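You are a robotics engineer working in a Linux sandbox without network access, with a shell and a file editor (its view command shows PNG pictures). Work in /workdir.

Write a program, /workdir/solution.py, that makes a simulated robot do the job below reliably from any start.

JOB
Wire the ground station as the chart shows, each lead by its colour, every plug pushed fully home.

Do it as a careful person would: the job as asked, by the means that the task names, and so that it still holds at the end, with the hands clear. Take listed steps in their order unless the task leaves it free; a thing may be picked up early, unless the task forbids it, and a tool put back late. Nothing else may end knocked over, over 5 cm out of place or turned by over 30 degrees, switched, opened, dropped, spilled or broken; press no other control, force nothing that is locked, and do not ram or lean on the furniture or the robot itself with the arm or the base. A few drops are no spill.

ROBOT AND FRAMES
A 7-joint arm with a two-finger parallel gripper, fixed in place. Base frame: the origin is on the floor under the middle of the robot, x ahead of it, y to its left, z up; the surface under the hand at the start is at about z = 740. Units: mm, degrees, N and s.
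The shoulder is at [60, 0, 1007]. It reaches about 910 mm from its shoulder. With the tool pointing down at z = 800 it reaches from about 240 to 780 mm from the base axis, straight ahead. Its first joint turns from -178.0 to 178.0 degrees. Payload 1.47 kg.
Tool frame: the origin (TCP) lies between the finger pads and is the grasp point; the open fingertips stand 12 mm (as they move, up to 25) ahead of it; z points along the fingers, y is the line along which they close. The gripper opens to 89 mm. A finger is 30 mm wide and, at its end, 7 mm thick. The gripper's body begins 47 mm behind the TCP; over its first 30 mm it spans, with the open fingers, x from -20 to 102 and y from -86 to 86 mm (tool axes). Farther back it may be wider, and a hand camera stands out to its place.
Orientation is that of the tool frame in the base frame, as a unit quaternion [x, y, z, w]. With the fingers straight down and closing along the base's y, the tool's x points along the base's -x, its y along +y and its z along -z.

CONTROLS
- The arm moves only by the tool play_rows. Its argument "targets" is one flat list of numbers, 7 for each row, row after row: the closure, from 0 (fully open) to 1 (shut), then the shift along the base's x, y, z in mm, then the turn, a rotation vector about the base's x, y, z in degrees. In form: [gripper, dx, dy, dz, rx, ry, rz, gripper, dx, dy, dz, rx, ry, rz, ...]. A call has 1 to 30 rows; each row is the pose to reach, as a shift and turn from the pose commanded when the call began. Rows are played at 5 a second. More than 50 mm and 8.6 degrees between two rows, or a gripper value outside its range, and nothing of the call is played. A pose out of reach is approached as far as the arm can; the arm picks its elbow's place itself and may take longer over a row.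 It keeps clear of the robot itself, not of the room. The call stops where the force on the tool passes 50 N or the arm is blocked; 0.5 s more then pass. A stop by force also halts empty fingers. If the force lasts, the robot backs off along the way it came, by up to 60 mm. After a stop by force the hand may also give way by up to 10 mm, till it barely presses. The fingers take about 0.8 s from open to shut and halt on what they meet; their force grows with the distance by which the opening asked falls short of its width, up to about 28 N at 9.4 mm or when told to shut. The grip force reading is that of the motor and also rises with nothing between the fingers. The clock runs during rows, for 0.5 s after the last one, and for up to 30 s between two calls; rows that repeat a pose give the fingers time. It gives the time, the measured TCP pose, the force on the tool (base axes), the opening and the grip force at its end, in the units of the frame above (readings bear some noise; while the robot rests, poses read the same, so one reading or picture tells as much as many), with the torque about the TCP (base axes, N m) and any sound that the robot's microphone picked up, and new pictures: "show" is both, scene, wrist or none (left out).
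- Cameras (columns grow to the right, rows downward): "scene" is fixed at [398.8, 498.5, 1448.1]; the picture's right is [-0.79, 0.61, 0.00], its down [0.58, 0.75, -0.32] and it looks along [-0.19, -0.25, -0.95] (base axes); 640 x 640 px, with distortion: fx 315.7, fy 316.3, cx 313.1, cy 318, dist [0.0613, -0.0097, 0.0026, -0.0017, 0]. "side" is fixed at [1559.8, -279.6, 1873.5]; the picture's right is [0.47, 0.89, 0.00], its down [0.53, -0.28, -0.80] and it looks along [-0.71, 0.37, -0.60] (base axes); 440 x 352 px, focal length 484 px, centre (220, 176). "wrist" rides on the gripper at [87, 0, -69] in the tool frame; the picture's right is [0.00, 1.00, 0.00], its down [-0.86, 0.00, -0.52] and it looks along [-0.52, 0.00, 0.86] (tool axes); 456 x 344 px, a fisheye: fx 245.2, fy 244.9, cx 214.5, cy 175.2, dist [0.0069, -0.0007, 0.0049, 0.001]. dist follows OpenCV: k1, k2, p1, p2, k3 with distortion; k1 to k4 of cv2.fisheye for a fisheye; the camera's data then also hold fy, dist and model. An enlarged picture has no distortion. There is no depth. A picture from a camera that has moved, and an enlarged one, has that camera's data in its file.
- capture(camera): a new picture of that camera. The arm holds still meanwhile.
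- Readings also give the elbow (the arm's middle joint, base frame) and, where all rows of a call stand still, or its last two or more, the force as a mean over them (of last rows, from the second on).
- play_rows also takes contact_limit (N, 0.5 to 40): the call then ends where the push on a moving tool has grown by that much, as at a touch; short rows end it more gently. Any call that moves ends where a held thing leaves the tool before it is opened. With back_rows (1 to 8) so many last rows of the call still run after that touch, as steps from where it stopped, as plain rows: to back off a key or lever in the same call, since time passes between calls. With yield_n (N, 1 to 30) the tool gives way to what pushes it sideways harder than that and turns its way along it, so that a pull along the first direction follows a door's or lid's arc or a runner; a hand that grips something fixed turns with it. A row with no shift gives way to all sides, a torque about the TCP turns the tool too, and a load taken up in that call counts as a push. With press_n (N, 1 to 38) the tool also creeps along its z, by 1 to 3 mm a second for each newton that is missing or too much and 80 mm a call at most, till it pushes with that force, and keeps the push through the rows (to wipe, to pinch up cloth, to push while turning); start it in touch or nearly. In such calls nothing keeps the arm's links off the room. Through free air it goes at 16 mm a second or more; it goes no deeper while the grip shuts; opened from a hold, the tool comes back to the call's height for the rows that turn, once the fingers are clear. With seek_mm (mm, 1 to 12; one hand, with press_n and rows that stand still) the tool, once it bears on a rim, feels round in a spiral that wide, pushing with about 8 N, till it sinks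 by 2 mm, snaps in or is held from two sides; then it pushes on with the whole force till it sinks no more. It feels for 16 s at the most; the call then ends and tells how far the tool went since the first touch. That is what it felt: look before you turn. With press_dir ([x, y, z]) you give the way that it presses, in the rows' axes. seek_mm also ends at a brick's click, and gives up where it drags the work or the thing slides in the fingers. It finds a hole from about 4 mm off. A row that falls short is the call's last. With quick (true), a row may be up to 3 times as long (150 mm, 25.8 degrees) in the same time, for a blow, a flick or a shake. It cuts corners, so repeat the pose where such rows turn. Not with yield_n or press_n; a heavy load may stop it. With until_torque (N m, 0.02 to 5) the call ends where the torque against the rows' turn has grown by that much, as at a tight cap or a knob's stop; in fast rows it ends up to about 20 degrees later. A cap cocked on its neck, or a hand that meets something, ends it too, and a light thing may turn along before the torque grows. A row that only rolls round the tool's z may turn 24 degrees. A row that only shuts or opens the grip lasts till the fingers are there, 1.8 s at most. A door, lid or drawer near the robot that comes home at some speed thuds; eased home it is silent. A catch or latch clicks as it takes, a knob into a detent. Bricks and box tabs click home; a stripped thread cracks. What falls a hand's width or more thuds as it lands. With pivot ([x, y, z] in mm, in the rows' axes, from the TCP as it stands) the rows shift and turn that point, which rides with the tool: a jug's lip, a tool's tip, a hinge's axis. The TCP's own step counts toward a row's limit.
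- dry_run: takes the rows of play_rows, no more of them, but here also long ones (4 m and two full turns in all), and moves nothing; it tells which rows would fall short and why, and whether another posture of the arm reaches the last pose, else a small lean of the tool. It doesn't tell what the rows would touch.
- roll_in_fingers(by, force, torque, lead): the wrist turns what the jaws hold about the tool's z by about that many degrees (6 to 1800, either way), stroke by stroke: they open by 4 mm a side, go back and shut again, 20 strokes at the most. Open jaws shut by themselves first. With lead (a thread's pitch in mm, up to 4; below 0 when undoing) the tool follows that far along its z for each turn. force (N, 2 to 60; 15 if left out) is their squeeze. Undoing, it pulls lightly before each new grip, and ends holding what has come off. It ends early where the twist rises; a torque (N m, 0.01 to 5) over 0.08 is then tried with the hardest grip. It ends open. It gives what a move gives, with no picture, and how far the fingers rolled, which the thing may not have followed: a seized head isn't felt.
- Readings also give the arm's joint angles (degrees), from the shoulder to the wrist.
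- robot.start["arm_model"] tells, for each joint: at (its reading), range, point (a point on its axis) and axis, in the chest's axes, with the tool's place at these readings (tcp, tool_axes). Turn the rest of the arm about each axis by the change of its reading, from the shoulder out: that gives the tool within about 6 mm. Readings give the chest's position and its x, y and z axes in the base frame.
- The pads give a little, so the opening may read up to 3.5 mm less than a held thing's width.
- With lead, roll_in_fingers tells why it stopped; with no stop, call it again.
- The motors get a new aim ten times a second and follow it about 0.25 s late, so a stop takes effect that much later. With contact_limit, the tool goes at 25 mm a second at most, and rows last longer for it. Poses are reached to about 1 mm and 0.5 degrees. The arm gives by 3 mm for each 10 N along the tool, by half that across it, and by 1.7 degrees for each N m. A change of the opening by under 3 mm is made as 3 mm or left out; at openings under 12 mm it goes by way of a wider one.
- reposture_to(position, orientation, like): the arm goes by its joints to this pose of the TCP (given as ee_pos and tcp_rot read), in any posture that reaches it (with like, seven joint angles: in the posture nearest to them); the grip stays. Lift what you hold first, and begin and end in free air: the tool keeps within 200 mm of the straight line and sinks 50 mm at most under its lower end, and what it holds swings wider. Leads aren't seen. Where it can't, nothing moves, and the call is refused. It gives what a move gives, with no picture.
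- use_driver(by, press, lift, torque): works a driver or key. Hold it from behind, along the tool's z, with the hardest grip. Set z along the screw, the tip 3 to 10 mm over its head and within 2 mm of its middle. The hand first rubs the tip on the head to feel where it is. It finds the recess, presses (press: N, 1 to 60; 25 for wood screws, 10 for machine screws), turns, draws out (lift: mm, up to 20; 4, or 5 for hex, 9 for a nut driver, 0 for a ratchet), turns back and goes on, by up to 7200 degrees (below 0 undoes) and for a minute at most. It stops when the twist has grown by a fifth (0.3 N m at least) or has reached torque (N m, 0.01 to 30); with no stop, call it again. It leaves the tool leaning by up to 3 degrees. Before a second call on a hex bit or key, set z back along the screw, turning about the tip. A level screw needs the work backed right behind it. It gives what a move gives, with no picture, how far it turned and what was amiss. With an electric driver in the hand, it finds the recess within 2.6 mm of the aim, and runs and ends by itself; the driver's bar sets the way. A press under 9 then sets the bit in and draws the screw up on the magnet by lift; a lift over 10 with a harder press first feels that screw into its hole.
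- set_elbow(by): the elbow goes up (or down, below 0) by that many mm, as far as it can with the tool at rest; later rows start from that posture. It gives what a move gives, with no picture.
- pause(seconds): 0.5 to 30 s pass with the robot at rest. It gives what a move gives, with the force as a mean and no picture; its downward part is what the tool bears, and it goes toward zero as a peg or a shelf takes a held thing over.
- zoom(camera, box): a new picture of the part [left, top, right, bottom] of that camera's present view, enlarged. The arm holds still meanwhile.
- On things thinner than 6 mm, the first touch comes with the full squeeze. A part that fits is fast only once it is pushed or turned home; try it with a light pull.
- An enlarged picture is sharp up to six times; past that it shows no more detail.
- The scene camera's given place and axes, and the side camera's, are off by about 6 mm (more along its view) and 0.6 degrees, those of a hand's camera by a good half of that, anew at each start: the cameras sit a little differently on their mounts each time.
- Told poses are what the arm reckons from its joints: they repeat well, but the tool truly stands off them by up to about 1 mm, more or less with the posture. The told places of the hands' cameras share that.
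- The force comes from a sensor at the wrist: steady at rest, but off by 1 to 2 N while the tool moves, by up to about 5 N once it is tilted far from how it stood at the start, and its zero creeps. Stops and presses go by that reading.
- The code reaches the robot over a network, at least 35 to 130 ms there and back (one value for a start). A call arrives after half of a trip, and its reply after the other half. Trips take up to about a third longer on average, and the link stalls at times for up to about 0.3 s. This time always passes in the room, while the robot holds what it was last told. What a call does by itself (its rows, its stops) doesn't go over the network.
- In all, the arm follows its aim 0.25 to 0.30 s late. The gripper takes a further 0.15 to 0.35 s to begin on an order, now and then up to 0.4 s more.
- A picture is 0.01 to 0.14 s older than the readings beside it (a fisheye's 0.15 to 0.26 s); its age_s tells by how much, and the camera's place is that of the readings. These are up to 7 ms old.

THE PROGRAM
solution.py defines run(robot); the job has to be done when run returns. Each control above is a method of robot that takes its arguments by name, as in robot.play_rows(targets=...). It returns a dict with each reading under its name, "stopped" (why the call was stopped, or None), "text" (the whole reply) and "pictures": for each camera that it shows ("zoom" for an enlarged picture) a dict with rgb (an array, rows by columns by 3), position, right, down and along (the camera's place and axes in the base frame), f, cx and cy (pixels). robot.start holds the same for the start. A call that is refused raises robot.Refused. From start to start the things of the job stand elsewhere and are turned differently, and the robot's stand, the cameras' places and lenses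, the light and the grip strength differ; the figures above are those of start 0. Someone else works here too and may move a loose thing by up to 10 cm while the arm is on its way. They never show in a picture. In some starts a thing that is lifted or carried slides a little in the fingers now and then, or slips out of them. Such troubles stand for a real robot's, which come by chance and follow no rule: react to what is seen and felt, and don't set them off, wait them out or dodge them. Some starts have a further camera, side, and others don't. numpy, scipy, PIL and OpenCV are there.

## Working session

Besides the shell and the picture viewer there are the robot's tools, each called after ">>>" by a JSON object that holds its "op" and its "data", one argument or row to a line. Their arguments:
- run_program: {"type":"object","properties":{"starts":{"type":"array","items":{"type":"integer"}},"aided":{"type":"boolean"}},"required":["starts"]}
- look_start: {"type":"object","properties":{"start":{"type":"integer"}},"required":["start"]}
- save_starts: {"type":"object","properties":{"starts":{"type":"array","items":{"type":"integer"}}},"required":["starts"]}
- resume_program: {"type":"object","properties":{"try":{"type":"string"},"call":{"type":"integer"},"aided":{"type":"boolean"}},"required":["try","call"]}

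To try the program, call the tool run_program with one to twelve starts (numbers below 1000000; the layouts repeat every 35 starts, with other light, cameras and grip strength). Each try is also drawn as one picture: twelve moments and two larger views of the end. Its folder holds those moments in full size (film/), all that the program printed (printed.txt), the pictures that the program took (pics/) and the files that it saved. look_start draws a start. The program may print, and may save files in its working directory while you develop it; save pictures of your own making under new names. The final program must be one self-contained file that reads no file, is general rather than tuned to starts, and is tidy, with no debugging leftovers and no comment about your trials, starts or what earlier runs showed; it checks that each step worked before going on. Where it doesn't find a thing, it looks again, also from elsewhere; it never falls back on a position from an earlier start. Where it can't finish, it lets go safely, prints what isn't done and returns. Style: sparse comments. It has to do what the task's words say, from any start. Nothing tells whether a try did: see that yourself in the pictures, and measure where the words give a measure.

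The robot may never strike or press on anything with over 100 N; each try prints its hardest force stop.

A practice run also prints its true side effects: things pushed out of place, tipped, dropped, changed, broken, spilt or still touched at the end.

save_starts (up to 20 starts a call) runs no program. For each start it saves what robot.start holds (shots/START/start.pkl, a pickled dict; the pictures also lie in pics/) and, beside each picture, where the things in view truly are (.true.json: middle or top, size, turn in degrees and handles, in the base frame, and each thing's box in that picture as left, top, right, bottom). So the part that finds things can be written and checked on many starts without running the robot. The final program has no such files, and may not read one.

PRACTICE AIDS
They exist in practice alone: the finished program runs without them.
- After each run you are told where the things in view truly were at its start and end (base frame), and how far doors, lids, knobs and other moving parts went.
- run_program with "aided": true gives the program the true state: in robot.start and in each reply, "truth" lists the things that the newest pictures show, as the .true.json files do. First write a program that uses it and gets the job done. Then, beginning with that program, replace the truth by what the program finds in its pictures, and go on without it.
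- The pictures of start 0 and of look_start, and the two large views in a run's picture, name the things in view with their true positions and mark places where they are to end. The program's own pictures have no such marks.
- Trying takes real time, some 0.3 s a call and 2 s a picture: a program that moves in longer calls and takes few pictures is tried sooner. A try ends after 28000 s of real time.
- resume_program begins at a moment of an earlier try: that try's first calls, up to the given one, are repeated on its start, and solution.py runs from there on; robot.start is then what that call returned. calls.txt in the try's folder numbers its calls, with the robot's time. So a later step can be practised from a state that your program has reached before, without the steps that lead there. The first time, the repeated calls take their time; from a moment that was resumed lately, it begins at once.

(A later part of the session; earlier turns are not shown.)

View /workdir/tmp/m.png

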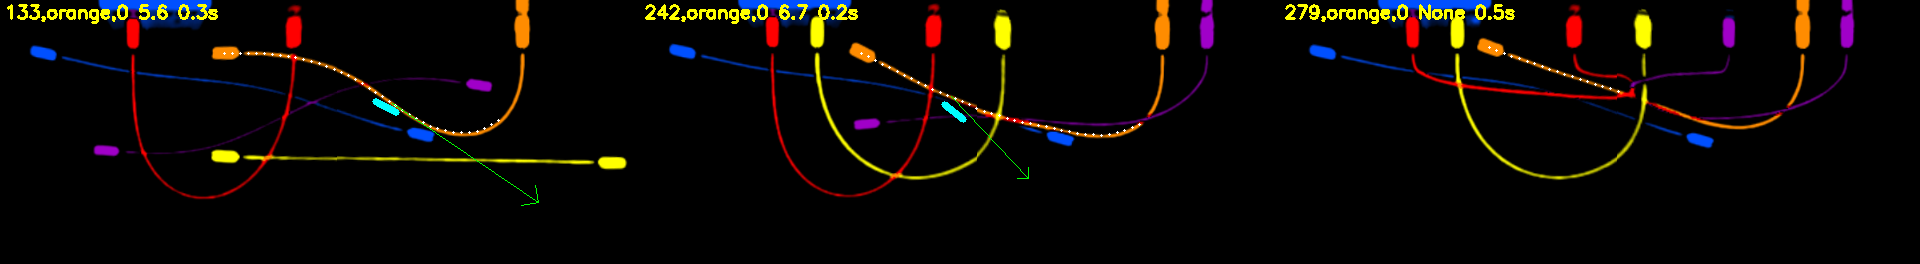

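>>> {"op": "run_program", "data": {
  "starts": [3,4,5,7,8,15,22,25,27,30,31,34]
}}

```text
start 3: the program ran to its end; ended at 72 s after 26 calls; force stops 0; side effects: none; picture: runs/013_start3/film.png
truly, at the start (base frame, mm): red lead middle [167.0, 333.0, 743.0]; red plug middle [-75.0, 332.0, 746.0], turned 91.0 degrees; red plug middle [410.0, 335.0, 746.0], turned -90.0 degrees; yellow lead middle [342.0, 512.0, 743.0]; yellow plug middle [98.0, 500.0, 746.0], turned 98.0 degrees; yellow plug middle [587.0, 524.0, 746.0], turned -87.0 degrees; blue lead middle [73.0, 510.0, 744.0]; blue plug middle [-166.0, 545.0, 746.0], turned 82.0 degrees; blue plug middle [310.0, 462.0, 746.0], turned -95.0 degrees; orange lead middle [243.0, 434.0, 743.0]; orange plug middle [1.0, 429.0, 746.0], turned 91.0 degrees; orange plug middle [486.0, 438.0, 746.0], turned -89.0 degrees; purple lead middle [99.0, 461.0, 743.0]; purple plug middle [-143.0, 430.0, 746.0], turned 100.0 degrees; purple plug middle [334.0, 521.0, 746.0], turned -69.0 degrees
truly, at the end (base frame, mm): red lead middle [167.0, 333.0, 743.0]; red plug middle [-75.0, 332.0, 746.0], turned 91.0 degrees; red plug middle [410.0, 335.0, 746.0], turned -90.0 degrees; yellow lead middle [342.0, 512.0, 743.0]; yellow plug middle [98.0, 500.0, 746.0], turned 98.0 degrees; yellow plug middle [587.0, 524.0, 746.0], turned -87.0 degrees; blue lead middle [73.0, 510.0, 744.0]; blue plug middle [-166.0, 545.0, 746.0], turned 82.0 degrees; blue plug middle [310.0, 462.0, 746.0], turned -95.0 degrees; orange lead middle [243.0, 434.0, 743.0]; orange plug middle [1.0, 429.0, 746.0], turned 91.0 degrees; orange plug middle [486.0, 438.0, 746.0], turned -89.0 degrees; purple lead middle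 [99.0, 461.0, 743.0]; purple plug middle [-143.0, 430.0, 746.0], turned 100.0 degrees; purple plug middle [334.0, 521.0, 746.0], turned -69.0 degrees
Nothing is wired: the sockets weren't found.

start 4: the simulator could not run this start; take another

start 5: the program ran to its end; ended at 66 s after 26 calls; force stops 0; side effects: none; picture: runs/013_start5/film.png
truly, at the start (base frame, mm): red lead middle [290.0, 291.0, 743.0]; red plug middle [48.0, 305.0, 746.0], turned 87.0 degrees; red plug middle [532.0, 277.0, 746.0], turned -93.0 degrees; yellow lead middle [482.0, 404.0, 744.0]; yellow plug middle [245.0, 468.0, 747.0], turned 73.0 degrees; yellow plug middle [721.0, 352.0, 746.0], turned -102.0 degrees; blue lead middle [364.0, 336.0, 743.0]; blue plug middle [122.0, 325.0, 746.0], turned 93.0 degrees; blue plug middle [606.0, 347.0, 746.0], turned -87.0 degrees; orange lead middle [407.0, 441.0, 743.0]; orange plug middle [165.0, 434.0, 747.0], turned 98.0 degrees; orange plug middle [649.0, 431.0, 746.0], turned -92.0 degrees; purple lead middle [248.0, 446.0, 743.0]; purple plug middle [5.0, 468.0, 746.0], turned 85.0 degrees; purple plug middle [492.0, 424.0, 746.0], turned -95.0 degrees
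truly, at the end (base frame, mm): red lead middle [290.0, 291.0, 743.0]; red plug middle [48.0, 305.0, 746.0], turned 87.0 degrees; red plug middle [532.0, 277.0, 746.0], turned -93.0 degrees; yellow lead middle [482.0, 404.0, 744.0]; yellow plug middle [245.0, 468.0, 747.0], turned 73.0 degrees; yellow plug middle [721.0, 352.0, 746.0], turned -102.0 degrees; blue lead middle [364.0, 336.0, 743.0]; blue plug middle [122.0, 325.0, 746.0], turned 93.0 degrees; blue plug middle [606.0, 347.0, 746.0], turned -87.0 degrees; orange lead middle [407.0, 441.0, 743.0]; orange plug middle [165.0, 434.0, 747.0], turned 98.0 degrees; orange plug middle [649.0, 431.0, 746.0], turned -92.0 degrees; purple lead middle [248.0, 446.0, 743.0]; purple plug middle [5.0, 468.0, 746.0], turned 85.0 degrees; purple plug middle [492.0, 424.0, 746.0], turned -95.0 degrees
Nothing is wired: the sockets weren't found.

start 7: the simulator could not run this start; take another

start 8: the program ran to its end; ended at 791 s after 497 calls; force stops 0; side effects: none; picture: runs/013_start8/film.png
truly, at the start (base frame, mm): red lead middle [239.0, 303.0, 743.0]; red plug middle [-3.0, 318.0, 746.0], turned 86.0 degrees; red plug middle [482.0, 292.0, 746.0], turned -93.0 degrees; yellow lead middle [392.0, 308.0, 743.0]; yellow plug middle [147.0, 318.0, 746.0], turned 87.0 degrees; yellow plug middle [636.0, 298.0, 746.0], turned -92.0 degrees; blue lead middle [342.0, 438.0, 743.0]; blue plug middle [99.0, 452.0, 746.0], turned 87.0 degrees; blue plug middle [584.0, 425.0, 746.0], turned -93.0 degrees; orange lead middle [323.0, 365.0, 743.0]; orange plug middle [83.0, 389.0, 747.0], turned 81.0 degrees; orange plug middle [565.0, 367.0, 746.0], turned -92.0 degrees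; purple lead middle [234.0, 388.0, 743.0]; purple plug middle [-8.0, 360.0, 746.0], turned 92.0 degrees; purple plug middle [478.0, 399.0, 746.0], turned -88.0 degrees
truly, at the end (base frame, mm): red lead middle [195.0, 415.0, 775.0]; red plug middle [30.0, 475.0, 780.0], turned 1.0 degrees; red plug middle [210.0, 475.0, 780.0], turned 2.0 degrees; yellow lead middle [209.0, 364.0, 758.0]; yellow plug middle [80.0, 477.0, 780.0], turned 0.0 degrees; yellow plug middle [334.0, 477.0, 780.0], turned 0.0 degrees; blue lead middle [310.0, 391.0, 758.0]; blue plug middle [162.0, 475.0, 780.0], turned 0.0 degrees; blue plug middle [382.0, 475.0, 780.0], turned 1.0 degrees; orange lead middle [369.0, 371.0, 754.0]; orange plug middle [258.0, 475.0, 781.0], turned 0.0 degrees; orange plug middle [512.0, 475.0, 780.0], turned -1.0 degrees; purple lead middle [422.0, 403.0, 765.0]; purple plug middle [430.0, 477.0, 780.0], turned 0.0 degrees; purple plug middle [562.0, 477.0, 780.0], turned -1.0 degrees
All leads are plugged in as the chart shows.

start 15: the program ran to its end; ended at 1015 s after 619 calls; force stops 4, the hardest at 67 N; side effects: none; picture: runs/013_start15/film.png
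truly, at the start (base frame, mm): red lead middle [132.0, 394.0, 743.0]; red plug middle [-110.0, 405.0, 746.0], turned 91.0 degrees; red plug middle [373.0, 389.0, 746.0], turned -82.0 degrees; yellow lead middle [383.0, 404.0, 744.0]; yellow plug middle [166.0, 316.0, 747.0], turned 131.0 degrees; yellow plug middle [624.0, 411.0, 746.0], turned -92.0 degrees; blue lead middle [205.0, 359.0, 743.0]; blue plug middle [-37.0, 353.0, 749.0], turned 93.0 degrees; blue plug middle [448.0, 357.0, 749.0], turned -90.0 degrees; orange lead middle [313.0, 394.0, 743.0]; orange plug middle [75.0, 439.0, 746.0], turned 88.0 degrees; orange plug middle [550.0, 344.0, 746.0], turned -102.0 degrees; purple lead middle [94.0, 405.0, 744.0]; purple plug middle [-141.0, 342.0, 746.0], turned 100.0 degrees; purple plug middle [332.0, 450.0, 746.0], turned -89.0 degrees
truly, at the end (base frame, mm): red lead middle [139.0, 410.0, 769.0]; red plug middle [-20.0, 475.0, 780.0], turned 1.0 degrees; red plug middle [160.0, 475.0, 780.0], turned 0.0 degrees; yellow lead middle [179.0, 403.0, 770.0]; yellow plug middle [30.0, 477.0, 780.0], turned 0.0 degrees; yellow plug middle [283.0, 476.0, 780.0], turned -1.0 degrees; blue lead middle [188.0, 379.0, 768.0]; blue plug middle [112.0, 475.0, 780.0], turned 0.0 degrees; blue plug middle [331.0, 474.0, 780.0], turned -1.0 degrees; orange lead middle [351.0, 372.0, 761.0]; orange plug middle [208.0, 472.0, 779.0], turned 0.0 degrees; orange plug middle [462.0, 474.0, 779.0], turned 0.0 degrees; purple lead middle [362.0, 412.0, 785.0]; purple plug middle [379.0, 477.0, 780.0], turned -1.0 degrees; purple plug middle [511.0, 477.0, 780.0], turned -1.0 degrees
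All leads are plugged in as the chart shows.

start 22: the program ran to its end; ended at 915 s after 568 calls; force stops 1, the hardest at 50 N; side effects: none; picture: runs/013_start22/film.png
truly, at the start (base frame, mm): red lead middle [153.0, 468.0, 744.0]; red plug middle [-81.0, 410.0, 746.0], turned 100.0 degrees; red plug middle [389.0, 499.0, 746.0], turned -100.0 degrees; yellow lead middle [400.0, 378.0, 743.0]; yellow plug middle [156.0, 358.0, 746.0], turned 95.0 degrees; yellow plug middle [644.0, 399.0, 746.0], turned -85.0 degrees; blue lead middle [184.0, 453.0, 745.0]; blue plug middle [-55.0, 491.0, 746.0], turned 89.0 degrees; blue plug middle [421.0, 403.0, 746.0], turned -99.0 degrees; orange lead middle [303.0, 446.0, 743.0]; orange plug middle [68.0, 501.0, 746.0], turned 80.0 degrees; orange plug middle [542.0, 411.0, 746.0], turned -90.0 degrees; purple lead middle [249.0, 449.0, 748.0]; purple plug middle [17.0, 414.0, 746.0], turned 77.0 degrees; purple plug middle [481.0, 467.0, 748.0], turned -109.0 degrees
truly, at the end (base frame, mm): red lead middle [166.0, 426.0, 763.0]; red plug middle [30.0, 524.0, 780.0], turned 1.0 degrees; red plug middle [210.0, 525.0, 780.0], turned 111.0 degrees; yellow lead middle [217.0, 414.0, 758.0]; yellow plug middle [80.0, 527.0, 780.0], turned 0.0 degrees; yellow plug middle [334.0, 527.0, 780.0], turned 0.0 degrees; blue lead middle [241.0, 425.0, 756.0]; blue plug middle [162.0, 525.0, 780.0], turned 0.0 degrees; blue plug middle [382.0, 525.0, 780.0], turned 0.0 degrees; orange lead middle [360.0, 424.0, 756.0]; orange plug middle [258.0, 524.0, 780.0], turned 0.0 degrees; orange plug middle [511.0, 525.0, 780.0], turned -1.0 degrees; purple lead middle [440.0, 439.0, 756.0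]; purple plug middle [430.0, 527.0, 780.0], turned 0.0 degrees; purple plug middle [562.0, 527.0, 780.0], turned -110.0 degrees
All leads are plugged in as the chart shows.

start 25: the program ran to its end; ended at 993 s after 582 calls; force stops 0; side effects: none; picture: runs/013_start25/film.png
truly, at the start (base frame, mm): red lead middle [304.0, -215.0, 743.0]; red plug middle [326.0, 26.0, 746.0], turned -10.0 degrees; red plug middle [285.0, -457.0, 746.0], turned 175.0 degrees; yellow lead middle [270.0, -458.0, 743.0]; yellow plug middle [282.0, -213.0, 746.0], turned -3.0 degrees; yellow plug middle [258.0, -702.0, 746.0], turned 177.0 degrees; blue lead middle [315.0, -308.0, 743.0]; blue plug middle [327.0, -65.0, 746.0], turned -5.0 degrees; blue plug middle [300.0, -550.0, 746.0], turned 174.0 degrees; orange lead middle [341.0, -406.0, 743.0]; orange plug middle [381.0, -166.0, 746.0], turned -10.0 degrees; orange plug middle [296.0, -644.0, 746.0], turned 163.0 degrees; purple lead middle [404.0, -213.0, 743.0]; purple plug middle [418.0, 32.0, 746.0], turned -3.0 degrees; purple plug middle [390.0, -457.0, 746.0], turned 177.0 degrees
truly, at the end (base frame, mm): red lead middle [303.0, -160.0, 758.0]; red plug middle [425.0, -80.0, 780.0], turned -90.0 degrees; red plug middle [425.0, -260.0, 780.0], turned -90.0 degrees; yellow lead middle [316.0, -269.0, 757.0]; yellow plug middle [427.0, -130.0, 780.0], turned -90.0 degrees; yellow plug middle [427.0, -384.0, 780.0], turned -90.0 degrees; blue lead middle [312.0, -305.0, 758.0]; blue plug middle [425.0, -212.0, 780.0], turned -90.0 degrees; blue plug middle [425.0, -432.0, 780.0], turned -90.0 degrees; orange lead middle [319.0, -444.0, 757.0]; orange plug middle [425.0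, -308.0, 780.0], turned -90.0 degrees; orange plug middle [425.0, -562.0, 780.0], turned -90.0 degrees; purple lead middle [336.0, -486.0, 761.0]; purple plug middle [427.0, -480.0, 780.0], turned -91.0 degrees; purple plug middle [427.0, -612.0, 780.0], turned -90.0 degrees
All leads are plugged in as the chart shows.

start 27: the program ran to its end; ended at 1122 s after 731 calls; force stops 4, the hardest at 53 N; side effects: none; picture: runs/013_start27/film.png
truly, at the start (base frame, mm): red lead middle [175.0, 379.0, 743.0]; red plug middle [-68.0, 373.0, 746.0], turned 92.0 degrees; red plug middle [418.0, 385.0, 746.0], turned -89.0 degrees; yellow lead middle [324.0, 428.0, 743.0]; yellow plug middle [80.0, 408.0, 746.0], turned 95.0 degrees; yellow plug middle [568.0, 447.0, 746.0], turned -86.0 degrees; blue lead middle [316.0, 543.0, 743.0]; blue plug middle [73.0, 553.0, 746.0], turned 88.0 degrees; blue plug middle [558.0, 534.0, 746.0], turned -92.0 degrees; orange lead middle [228.0, 565.0, 743.0]; orange plug middle [-15.0, 567.0, 746.0], turned 90.0 degrees; orange plug middle [471.0, 563.0, 746.0], turned -90.0 degrees; purple lead middle [145.0, 533.0, 743.0]; purple plug middle [-99.0, 557.0, 746.0], turned 85.0 degrees; purple plug middle [389.0, 510.0, 746.0], turned -96.0 degrees
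truly, at the end (base frame, mm): red lead middle [144.0, 516.0, 773.0]; red plug middle [-20.0, 575.0, 780.0], turned 1.0 degrees; red plug middle [160.0, 575.0, 780.0], turned 1.0 degrees; yellow lead middle [158.0, 462.0, 759.0]; yellow plug middle [30.0, 577.0, 780.0], turned 0.0 degrees; yellow plug middle [284.0, 577.0, 780.0], turned 0.0 degrees; blue lead middle [288.0, 517.0, 764.0]; blue plug middle [112.0, 574.0, 779.0], turned 1.0 degrees; blue plug middle [332.0, 575.0, 780.0], turned 1.0 degrees; orange lead middle [352.0, 488.0, 758.0]; orange plug middle [208.0, 575.0, 780.0], turned 0.0 degrees; orange plug middle [461.0, 574.0, 779.0], turned -3.0 degrees; purple lead middle [367.0, 512.0, 766.0]; purple plug middle [379.0, 577.0, 780.0], turned -1.0 degrees; purple plug middle [511.0, 577.0, 780.0], turned -1.0 degrees
All leads are plugged in as the chart shows.

start 30: the program ran to its end; ended at 872 s after 529 calls; force stops 4, the hardest at 76 N; side effects: none; picture: runs/013_start30/film.png
truly, at the start (base frame, mm): red lead middle [245.0, 346.0, 743.0]; red plug middle [3.0, 355.0, 746.0], turned 88.0 degrees; red plug middle [488.0, 346.0, 746.0], turned -87.0 degrees; yellow lead middle [347.0, 326.0, 743.0]; yellow plug middle [102.0, 321.0, 746.0], turned 91.0 degrees; yellow plug middle [592.0, 331.0, 746.0], turned -88.0 degrees; blue lead middle [247.0, 393.0, 743.0]; blue plug middle [4.0, 386.0, 746.0], turned 92.0 degrees; blue plug middle [490.0, 400.0, 746.0], turned -88.0 degrees; orange lead middle [349.0, 474.0, 743.0]; orange plug middle [106.0, 478.0, 746.0], turned 89.0 degrees; orange plug middle [592.0, 471.0, 746.0], turned -89.0 degrees; purple lead middle [249.0, 486.0, 743.0]; purple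 plug middle [4.0, 492.0, 746.0], turned 89.0 degrees; purple plug middle [494.0, 480.0, 746.0], turned -91.0 degrees
truly, at the end (base frame, mm): red lead middle [193.0, 466.0, 768.0]; red plug middle [31.0, 524.0, 780.0], turned 2.0 degrees; red plug middle [210.0, 525.0, 780.0], turned 1.0 degrees; yellow lead middle [247.0, 431.0, 765.0]; yellow plug middle [80.0, 527.0, 780.0], turned 0.0 degrees; yellow plug middle [334.0, 526.0, 780.0], turned 0.0 degrees; blue lead middle [299.0, 416.0, 757.0]; blue plug middle [162.0, 524.0, 780.0], turned 1.0 degrees; blue plug middle [383.0, 524.0, 780.0], turned 2.0 degrees; orange lead middle [385.0, 412.0, 761.0]; orange plug middle [258.0, 525.0, 780.0], turned -119.0 degrees; orange plug middle [512.0, 524.0, 781.0], turned -83.0 degrees; purple lead middle [422.0, 462.0, 761.0]; purple plug middle [429.0, 527.0, 780.0], turned -1.0 degrees; purple plug middle [562.0, 527.0, 780.0], turned -1.0 degrees
All leads are plugged in as the chart shows.

start 31: the program ran to its end; ended at 1021 s after 589 calls; force stops 2, the hardest at 53 N; side effects: none; picture: runs/013_start31/film.png
truly, at the start (base frame, mm): red lead middle [293.0, -265.0, 743.0]; red plug middle [266.0, -24.0, 746.0], turned 6.0 degrees; red plug middle [316.0, -507.0, 746.0], turned -174.0 degrees; yellow lead middle [259.0, -480.0, 743.0]; yellow plug middle [281.0, -236.0, 747.0], turned -10.0 degrees; yellow plug middle [249.0, -725.0, 746.0], turned 177.0 degrees; blue lead middle [276.0, -369.0, 743.0]; blue plug middle [257.0, -127.0, 746.0], turned 4.0 degrees; blue plug middle [294.0, -611.0, 746.0], turned -176.0 degrees; orange lead middle [411.0, -508.0, 743.0]; orange plug middle [408.0, -265.0, 746.0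], turned 0.0 degrees; orange plug middle [415.0, -751.0, 746.0], turned -179.0 degrees; purple lead middle [397.0, -321.0, 743.0]; purple plug middle [405.0, -76.0, 746.0], turned -2.0 degrees; purple plug middle [391.0, -566.0, 746.0], turned 178.0 degrees
truly, at the end (base frame, mm): red lead middle [303.0, -218.0, 759.0]; red plug middle [425.0, -130.0, 780.0], turned -90.0 degrees; red plug middle [425.0, -310.0, 780.0], turned -90.0 degrees; yellow lead middle [323.0, -332.0, 759.0]; yellow plug middle [427.0, -180.0, 780.0], turned -90.0 degrees; yellow plug middle [427.0, -434.0, 780.0], turned -90.0 degrees; blue lead middle [307.0, -369.0, 761.0]; blue plug middle [425.0, -262.0, 780.0], turned -90.0 degrees; blue plug middle [425.0, -482.0, 780.0], turned -90.0 degrees; orange lead middle [313.0, -477.0, 758.0]; orange plug middle [425.0, -358.0, 780.0], turned -90.0 degrees; orange plug middle [425.0, -612.0, 781.0], turned -90.0 degrees; purple lead middle [324.0, -535.0, 762.0]; purple plug middle [427.0, -530.0, 780.0], turned -90.0 degrees; purple plug middle [427.0, -662.0, 780.0], turned -90.0 degrees
All leads are plugged in as the chart shows.

start 34: the program did not end by itself; ended at 587 s after 397 calls; force stops 0; side effects: gs purple lead a is still touched; picture: runs/013_start34/film.png
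truly, at the start (base frame, mm): red lead middle [167.0, 378.0, 743.0]; red plug middle [-75.0, 388.0, 746.0], turned 88.0 degrees; red plug middle [410.0, 369.0, 746.0], turned -92.0 degrees; yellow lead middle [473.0, 539.0, 743.0]; yellow plug middle [229.0, 549.0, 746.0], turned 88.0 degrees; yellow plug middle [717.0, 530.0, 746.0], turned -88.0 degrees; blue lead middle [350.0, 507.0, 744.0]; blue plug middle [118.0, 442.0, 746.0], turned 94.0 degrees; blue plug middle [581.0, 581.0, 746.0], turned -78.0 degrees; orange lead middle [377.0, 455.0, 744.0]; orange plug middle [144.0, 505.0, 746.0], turned 72.0 degrees; orange plug middle [614.0, 474.0, 746.0], turned -79.0 degrees; purple lead middle [174.0, 571.0, 743.0]; purple plug middle [-70.0, 597.0, 746.0], turned 82.0 degrees; purple plug middle [418.0, 569.0, 746.0], turned -84.0 degrees
truly, at the end (base frame, mm): red lead middle [175.0, 420.0, 751.0]; red plug middle [30.0, 575.0, 781.0], turned 1.0 degrees; red plug middle [402.0, 370.0, 746.0], turned -92.0 degrees; yellow lead middle [235.0, 476.0, 759.0]; yellow plug middle [80.0, 577.0, 780.0], turned 0.0 degrees; yellow plug middle [334.0, 577.0, 780.0], turned 0.0 degrees; blue lead middle [351.0, 479.0, 745.0]; blue plug middle [119.0, 442.0, 746.0], turned 102.0 degrees; blue plug middle [570.0, 571.0, 746.0], turned -60.0 degrees; orange lead middle [376.0, 444.0, 750.0]; orange plug middle [182.0, 415.0, 749.0], turned 62.0 degrees; orange plug middle [512.0, 575.0, 780.0], turned 0.0 degrees; purple lead middle [447.0, 470.0, 773.0]; purple plug middle [430.0, 535.0, 830.0], turned 1.0 degrees; purple plug middle [562.0, 577.0, 780.0], turned 0.0 degrees
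```

```bash
cd /workdir; tail -5 runs/013_start34/printed.txt | cut -c1-200; tail -4 runs/013_start34/trace.txt | cut -c1-200; tail -3 runs/013_start34/calls.txt | cut -c1-200; for s in 3 5; do cat runs/013_start$s/trace.txt | grep -v pic | cut -c1-150; done; grep -H "real\|HEARD" runs/013_*/trace.txt | cut -c1-100; grep -H "stopped" runs/013_*/trace.txt | grep -v "changed by as much" | cut -c9-220
```

```text
   #393 573s rows [-45.3 -62.2  74.8] [0.0, -0.7, -0.4] 13.3 [  69   22    5  119   30   36 -115]  
   #394 pic
. hold [-0.8 -1.4  0.7] [-0.4  0.   0.4 -0. ] raw [-0.8 -0.5  0.4  0.2]
   #396 576s rows [-44.9 -61.5 115.5] [-0.2, -0.6, -0.3] 13.3 [  69   17    5  118   27   41 -111]  
395 573.4 s dry_run
396 575.6 s play_rows
397 586.8 s play_rows
   #1 2s rows [333.8, 316.6, 1026.6] [0.01, 0.01, -0.01] 19.6 [  48  -12    1  119    0   72 -131]  
   #2 7s rp [-72.9 -87.1 177.5] [132  -8 -31 139 -47  40 -89] dq 6  
   #5 12s rp [ -31.1 -158.1   87.8] [ 147  -18  -63  165 -158   37  134] dq 1  
   #9 17s rp [102.  -60.8 168.5] [119   1 -49 133  32  29 119] dq 4  
   #12 19s rp [198.3 -68.2 178.5] [ 90   4 -31 130  50  28  74] dq 4  
   #15 22s rp [287.3 -60.5 168.1] [ 78  15 -25 118  32  28 134] dq 1  
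. rings 10 6 1.25 [101.3 563.3 740. ] 87.49 [ 1.9 -6.1 29.9 -0.1  0.5 -0.9]
   #18 34s rp [-103.2  -54.9  178.4] [110  -6 -13 144  38  12 156] dq 5  
. rings 13 7 1.14 [102.2 558.  740. ] 89.32 [ 3.3 -5.9 35.5 -0.1 -0.2 -0.4]
   #21 52s rp [ 302.9 -176.6   85.5] [  65   15  -28  133   91   40 -129] dq 4  
. rings 14 9 0.82 [102.8 549.1 740. ] 89.7 [-2.8  0.1 15.9 -2.3  0.3 -0.4]
   #24 72s rp [107.7 -58.2 207. ] [ 86  -3  -2 139  84  -6 101] dq 2  
. rings 16 14 0.5 [105.6 551.2 740. ] 89.53 [-0.  -6.8 11.6 -0.2  0.2 -0. ]
. real 161 s, cpu 53 s, sim 72 s
   #1 2s rows [298.5, 304.5, 1030.6] [0.07, 0.11, -0.04] 20.0 [  51  -18    1  124    0   73 -128]  
   #2 6s rp [-72.6 -87.5 177.8] [  52  -18   23  153  -25   19 -127] dq 1  
   #5 13s rp [ -31.1 -157.6   88.3] [120 -20 -70 162 152  25 156] dq 3  
   #9 16s rp [102.  -60.9 168.5] [ 85  10 -37 122  41  43  95] dq 0  
   #12 18s rp [199.2 -68.  178.8] [ 67  18 -30 112  54  46  58] dq 2  
   #15 20s rp [288.8 -61.  168.6] [ 57  29 -23  96  39  42 118] dq 0  
. rings 13 8 1.04 [258.4 503.2 740. ] 91.18 [-1.1 -2.9 25.9 -1.3 -1.1  0.7]
   #18 33s rp [-100.6  -60.3  159.4] [ 54 -10  22 145  20  25 150] dq 1  
. rings 8 5 0.96 [255.3 505.4 740. ] 89.46 [ 1.5 -1.9 25.3 -1.8  0.2 -0.3]
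   #21 51s rp [ 300.3 -176.5   84.7] [  11   30   12  110   62   41 -118] dq 3  
. rings 13 8 1.32 [252.  504.9 740. ] 88.72 [37.4 -2.2 15.5  0.   6.8  5.2]
   #24 66s rp [  77.8 -158.1   84.1] [  -6   13   38  143   82   45 -146] dq 1  
. rings 10 5 1.44 [255.9 509.2 740. ] 89.84 [-7.  -5.5 13.3 -0.3 -0.3  0. ]
. real 182 s, cpu 54 s, sim 66 s
runs/013_start15/trace.txt:. real 2256 s, cpu 134 s, sim 1015 s
runs/013_start22/trace.txt:. real 1882 s, cpu 100 s, sim 915 s
runs/013_start25/trace.txt:. real 1926 s, cpu 152 s, sim 993 s
runs/013_start27/trace.txt:. real 2074 s, cpu 136 s, sim 1122 s
runs/013_start3/trace.txt:. real 161 s, cpu 53 s, sim 72 s
runs/013_start30/trace.txt:. real 1801 s, cpu 125 s, sim 872 s
runs/013_start31/trace.txt:. real 1944 s, cpu 163 s, sim 1021 s
runs/013_start5/trace.txt:. real 182 s, cpu 54 s, sim 66 s
runs/013_start8/trace.txt:. real 1640 s, cpu 110 s, sim 791 s
_start22/trace.txt:   #105 151s rows [331.9 -30.6  63.4] [-1.8, -3.5, 1.6] 12.8 [ 40  82 -40  29 -90 -64  94] stopped in row 2: the force on the tool passed its limit at 50 N (the  
_start27/trace.txt:   #285 432s rows [352.8 -47.9  67.5] [-0.4, -19.0, 8.9] 0.0 [ 36  92 -46   0 -93 -61 114] stopped in row 2: the force on the tool passed its limit at 52 N (the  
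_start27/trace.txt:   #311 469s rows [352.8 -29.1  61.6] [-8.57, -25.82, 5.09] 13.3 [  40   47    8   88   67   27 -102] stopped in row 3: the force on the tool passed its limit at 50 N (the  
_start27/trace.txt:   #319 480s rows [352.8 -29.   61.8] [-17.15, -45.78, 10.58] 13.3 [  40   47    8   87   66   28 -101] stopped in row 3: the force on the tool passed its limit at 51 N (the  
_start27/trace.txt:   #327 491s rows [352.8 -28.8  62.1] [-16.92, -47.39, 10.43] 13.3 [ 41  47   8  87  64  28 -99] stopped in row 3: the force on the tool passed its limit at 53 N (the  
_start31/trace.txt:   #219 369s rows [351.  -27.9  65.6] [-48.43, 17.76, -0.37] 13.3 [-106   89   79   60  -44   53  -62] stopped in row 3: the force on the tool passed its limit at 53 N (the  
_start31/trace.txt:   #231 387s rows [352.6 -36.4  75.5] [-4.0, -3.0, -0.6] 0.0 [-110   89   79   66  -46   49  -61] stopped in row 2: the force on the tool passed its limit at 53 N (the  
```

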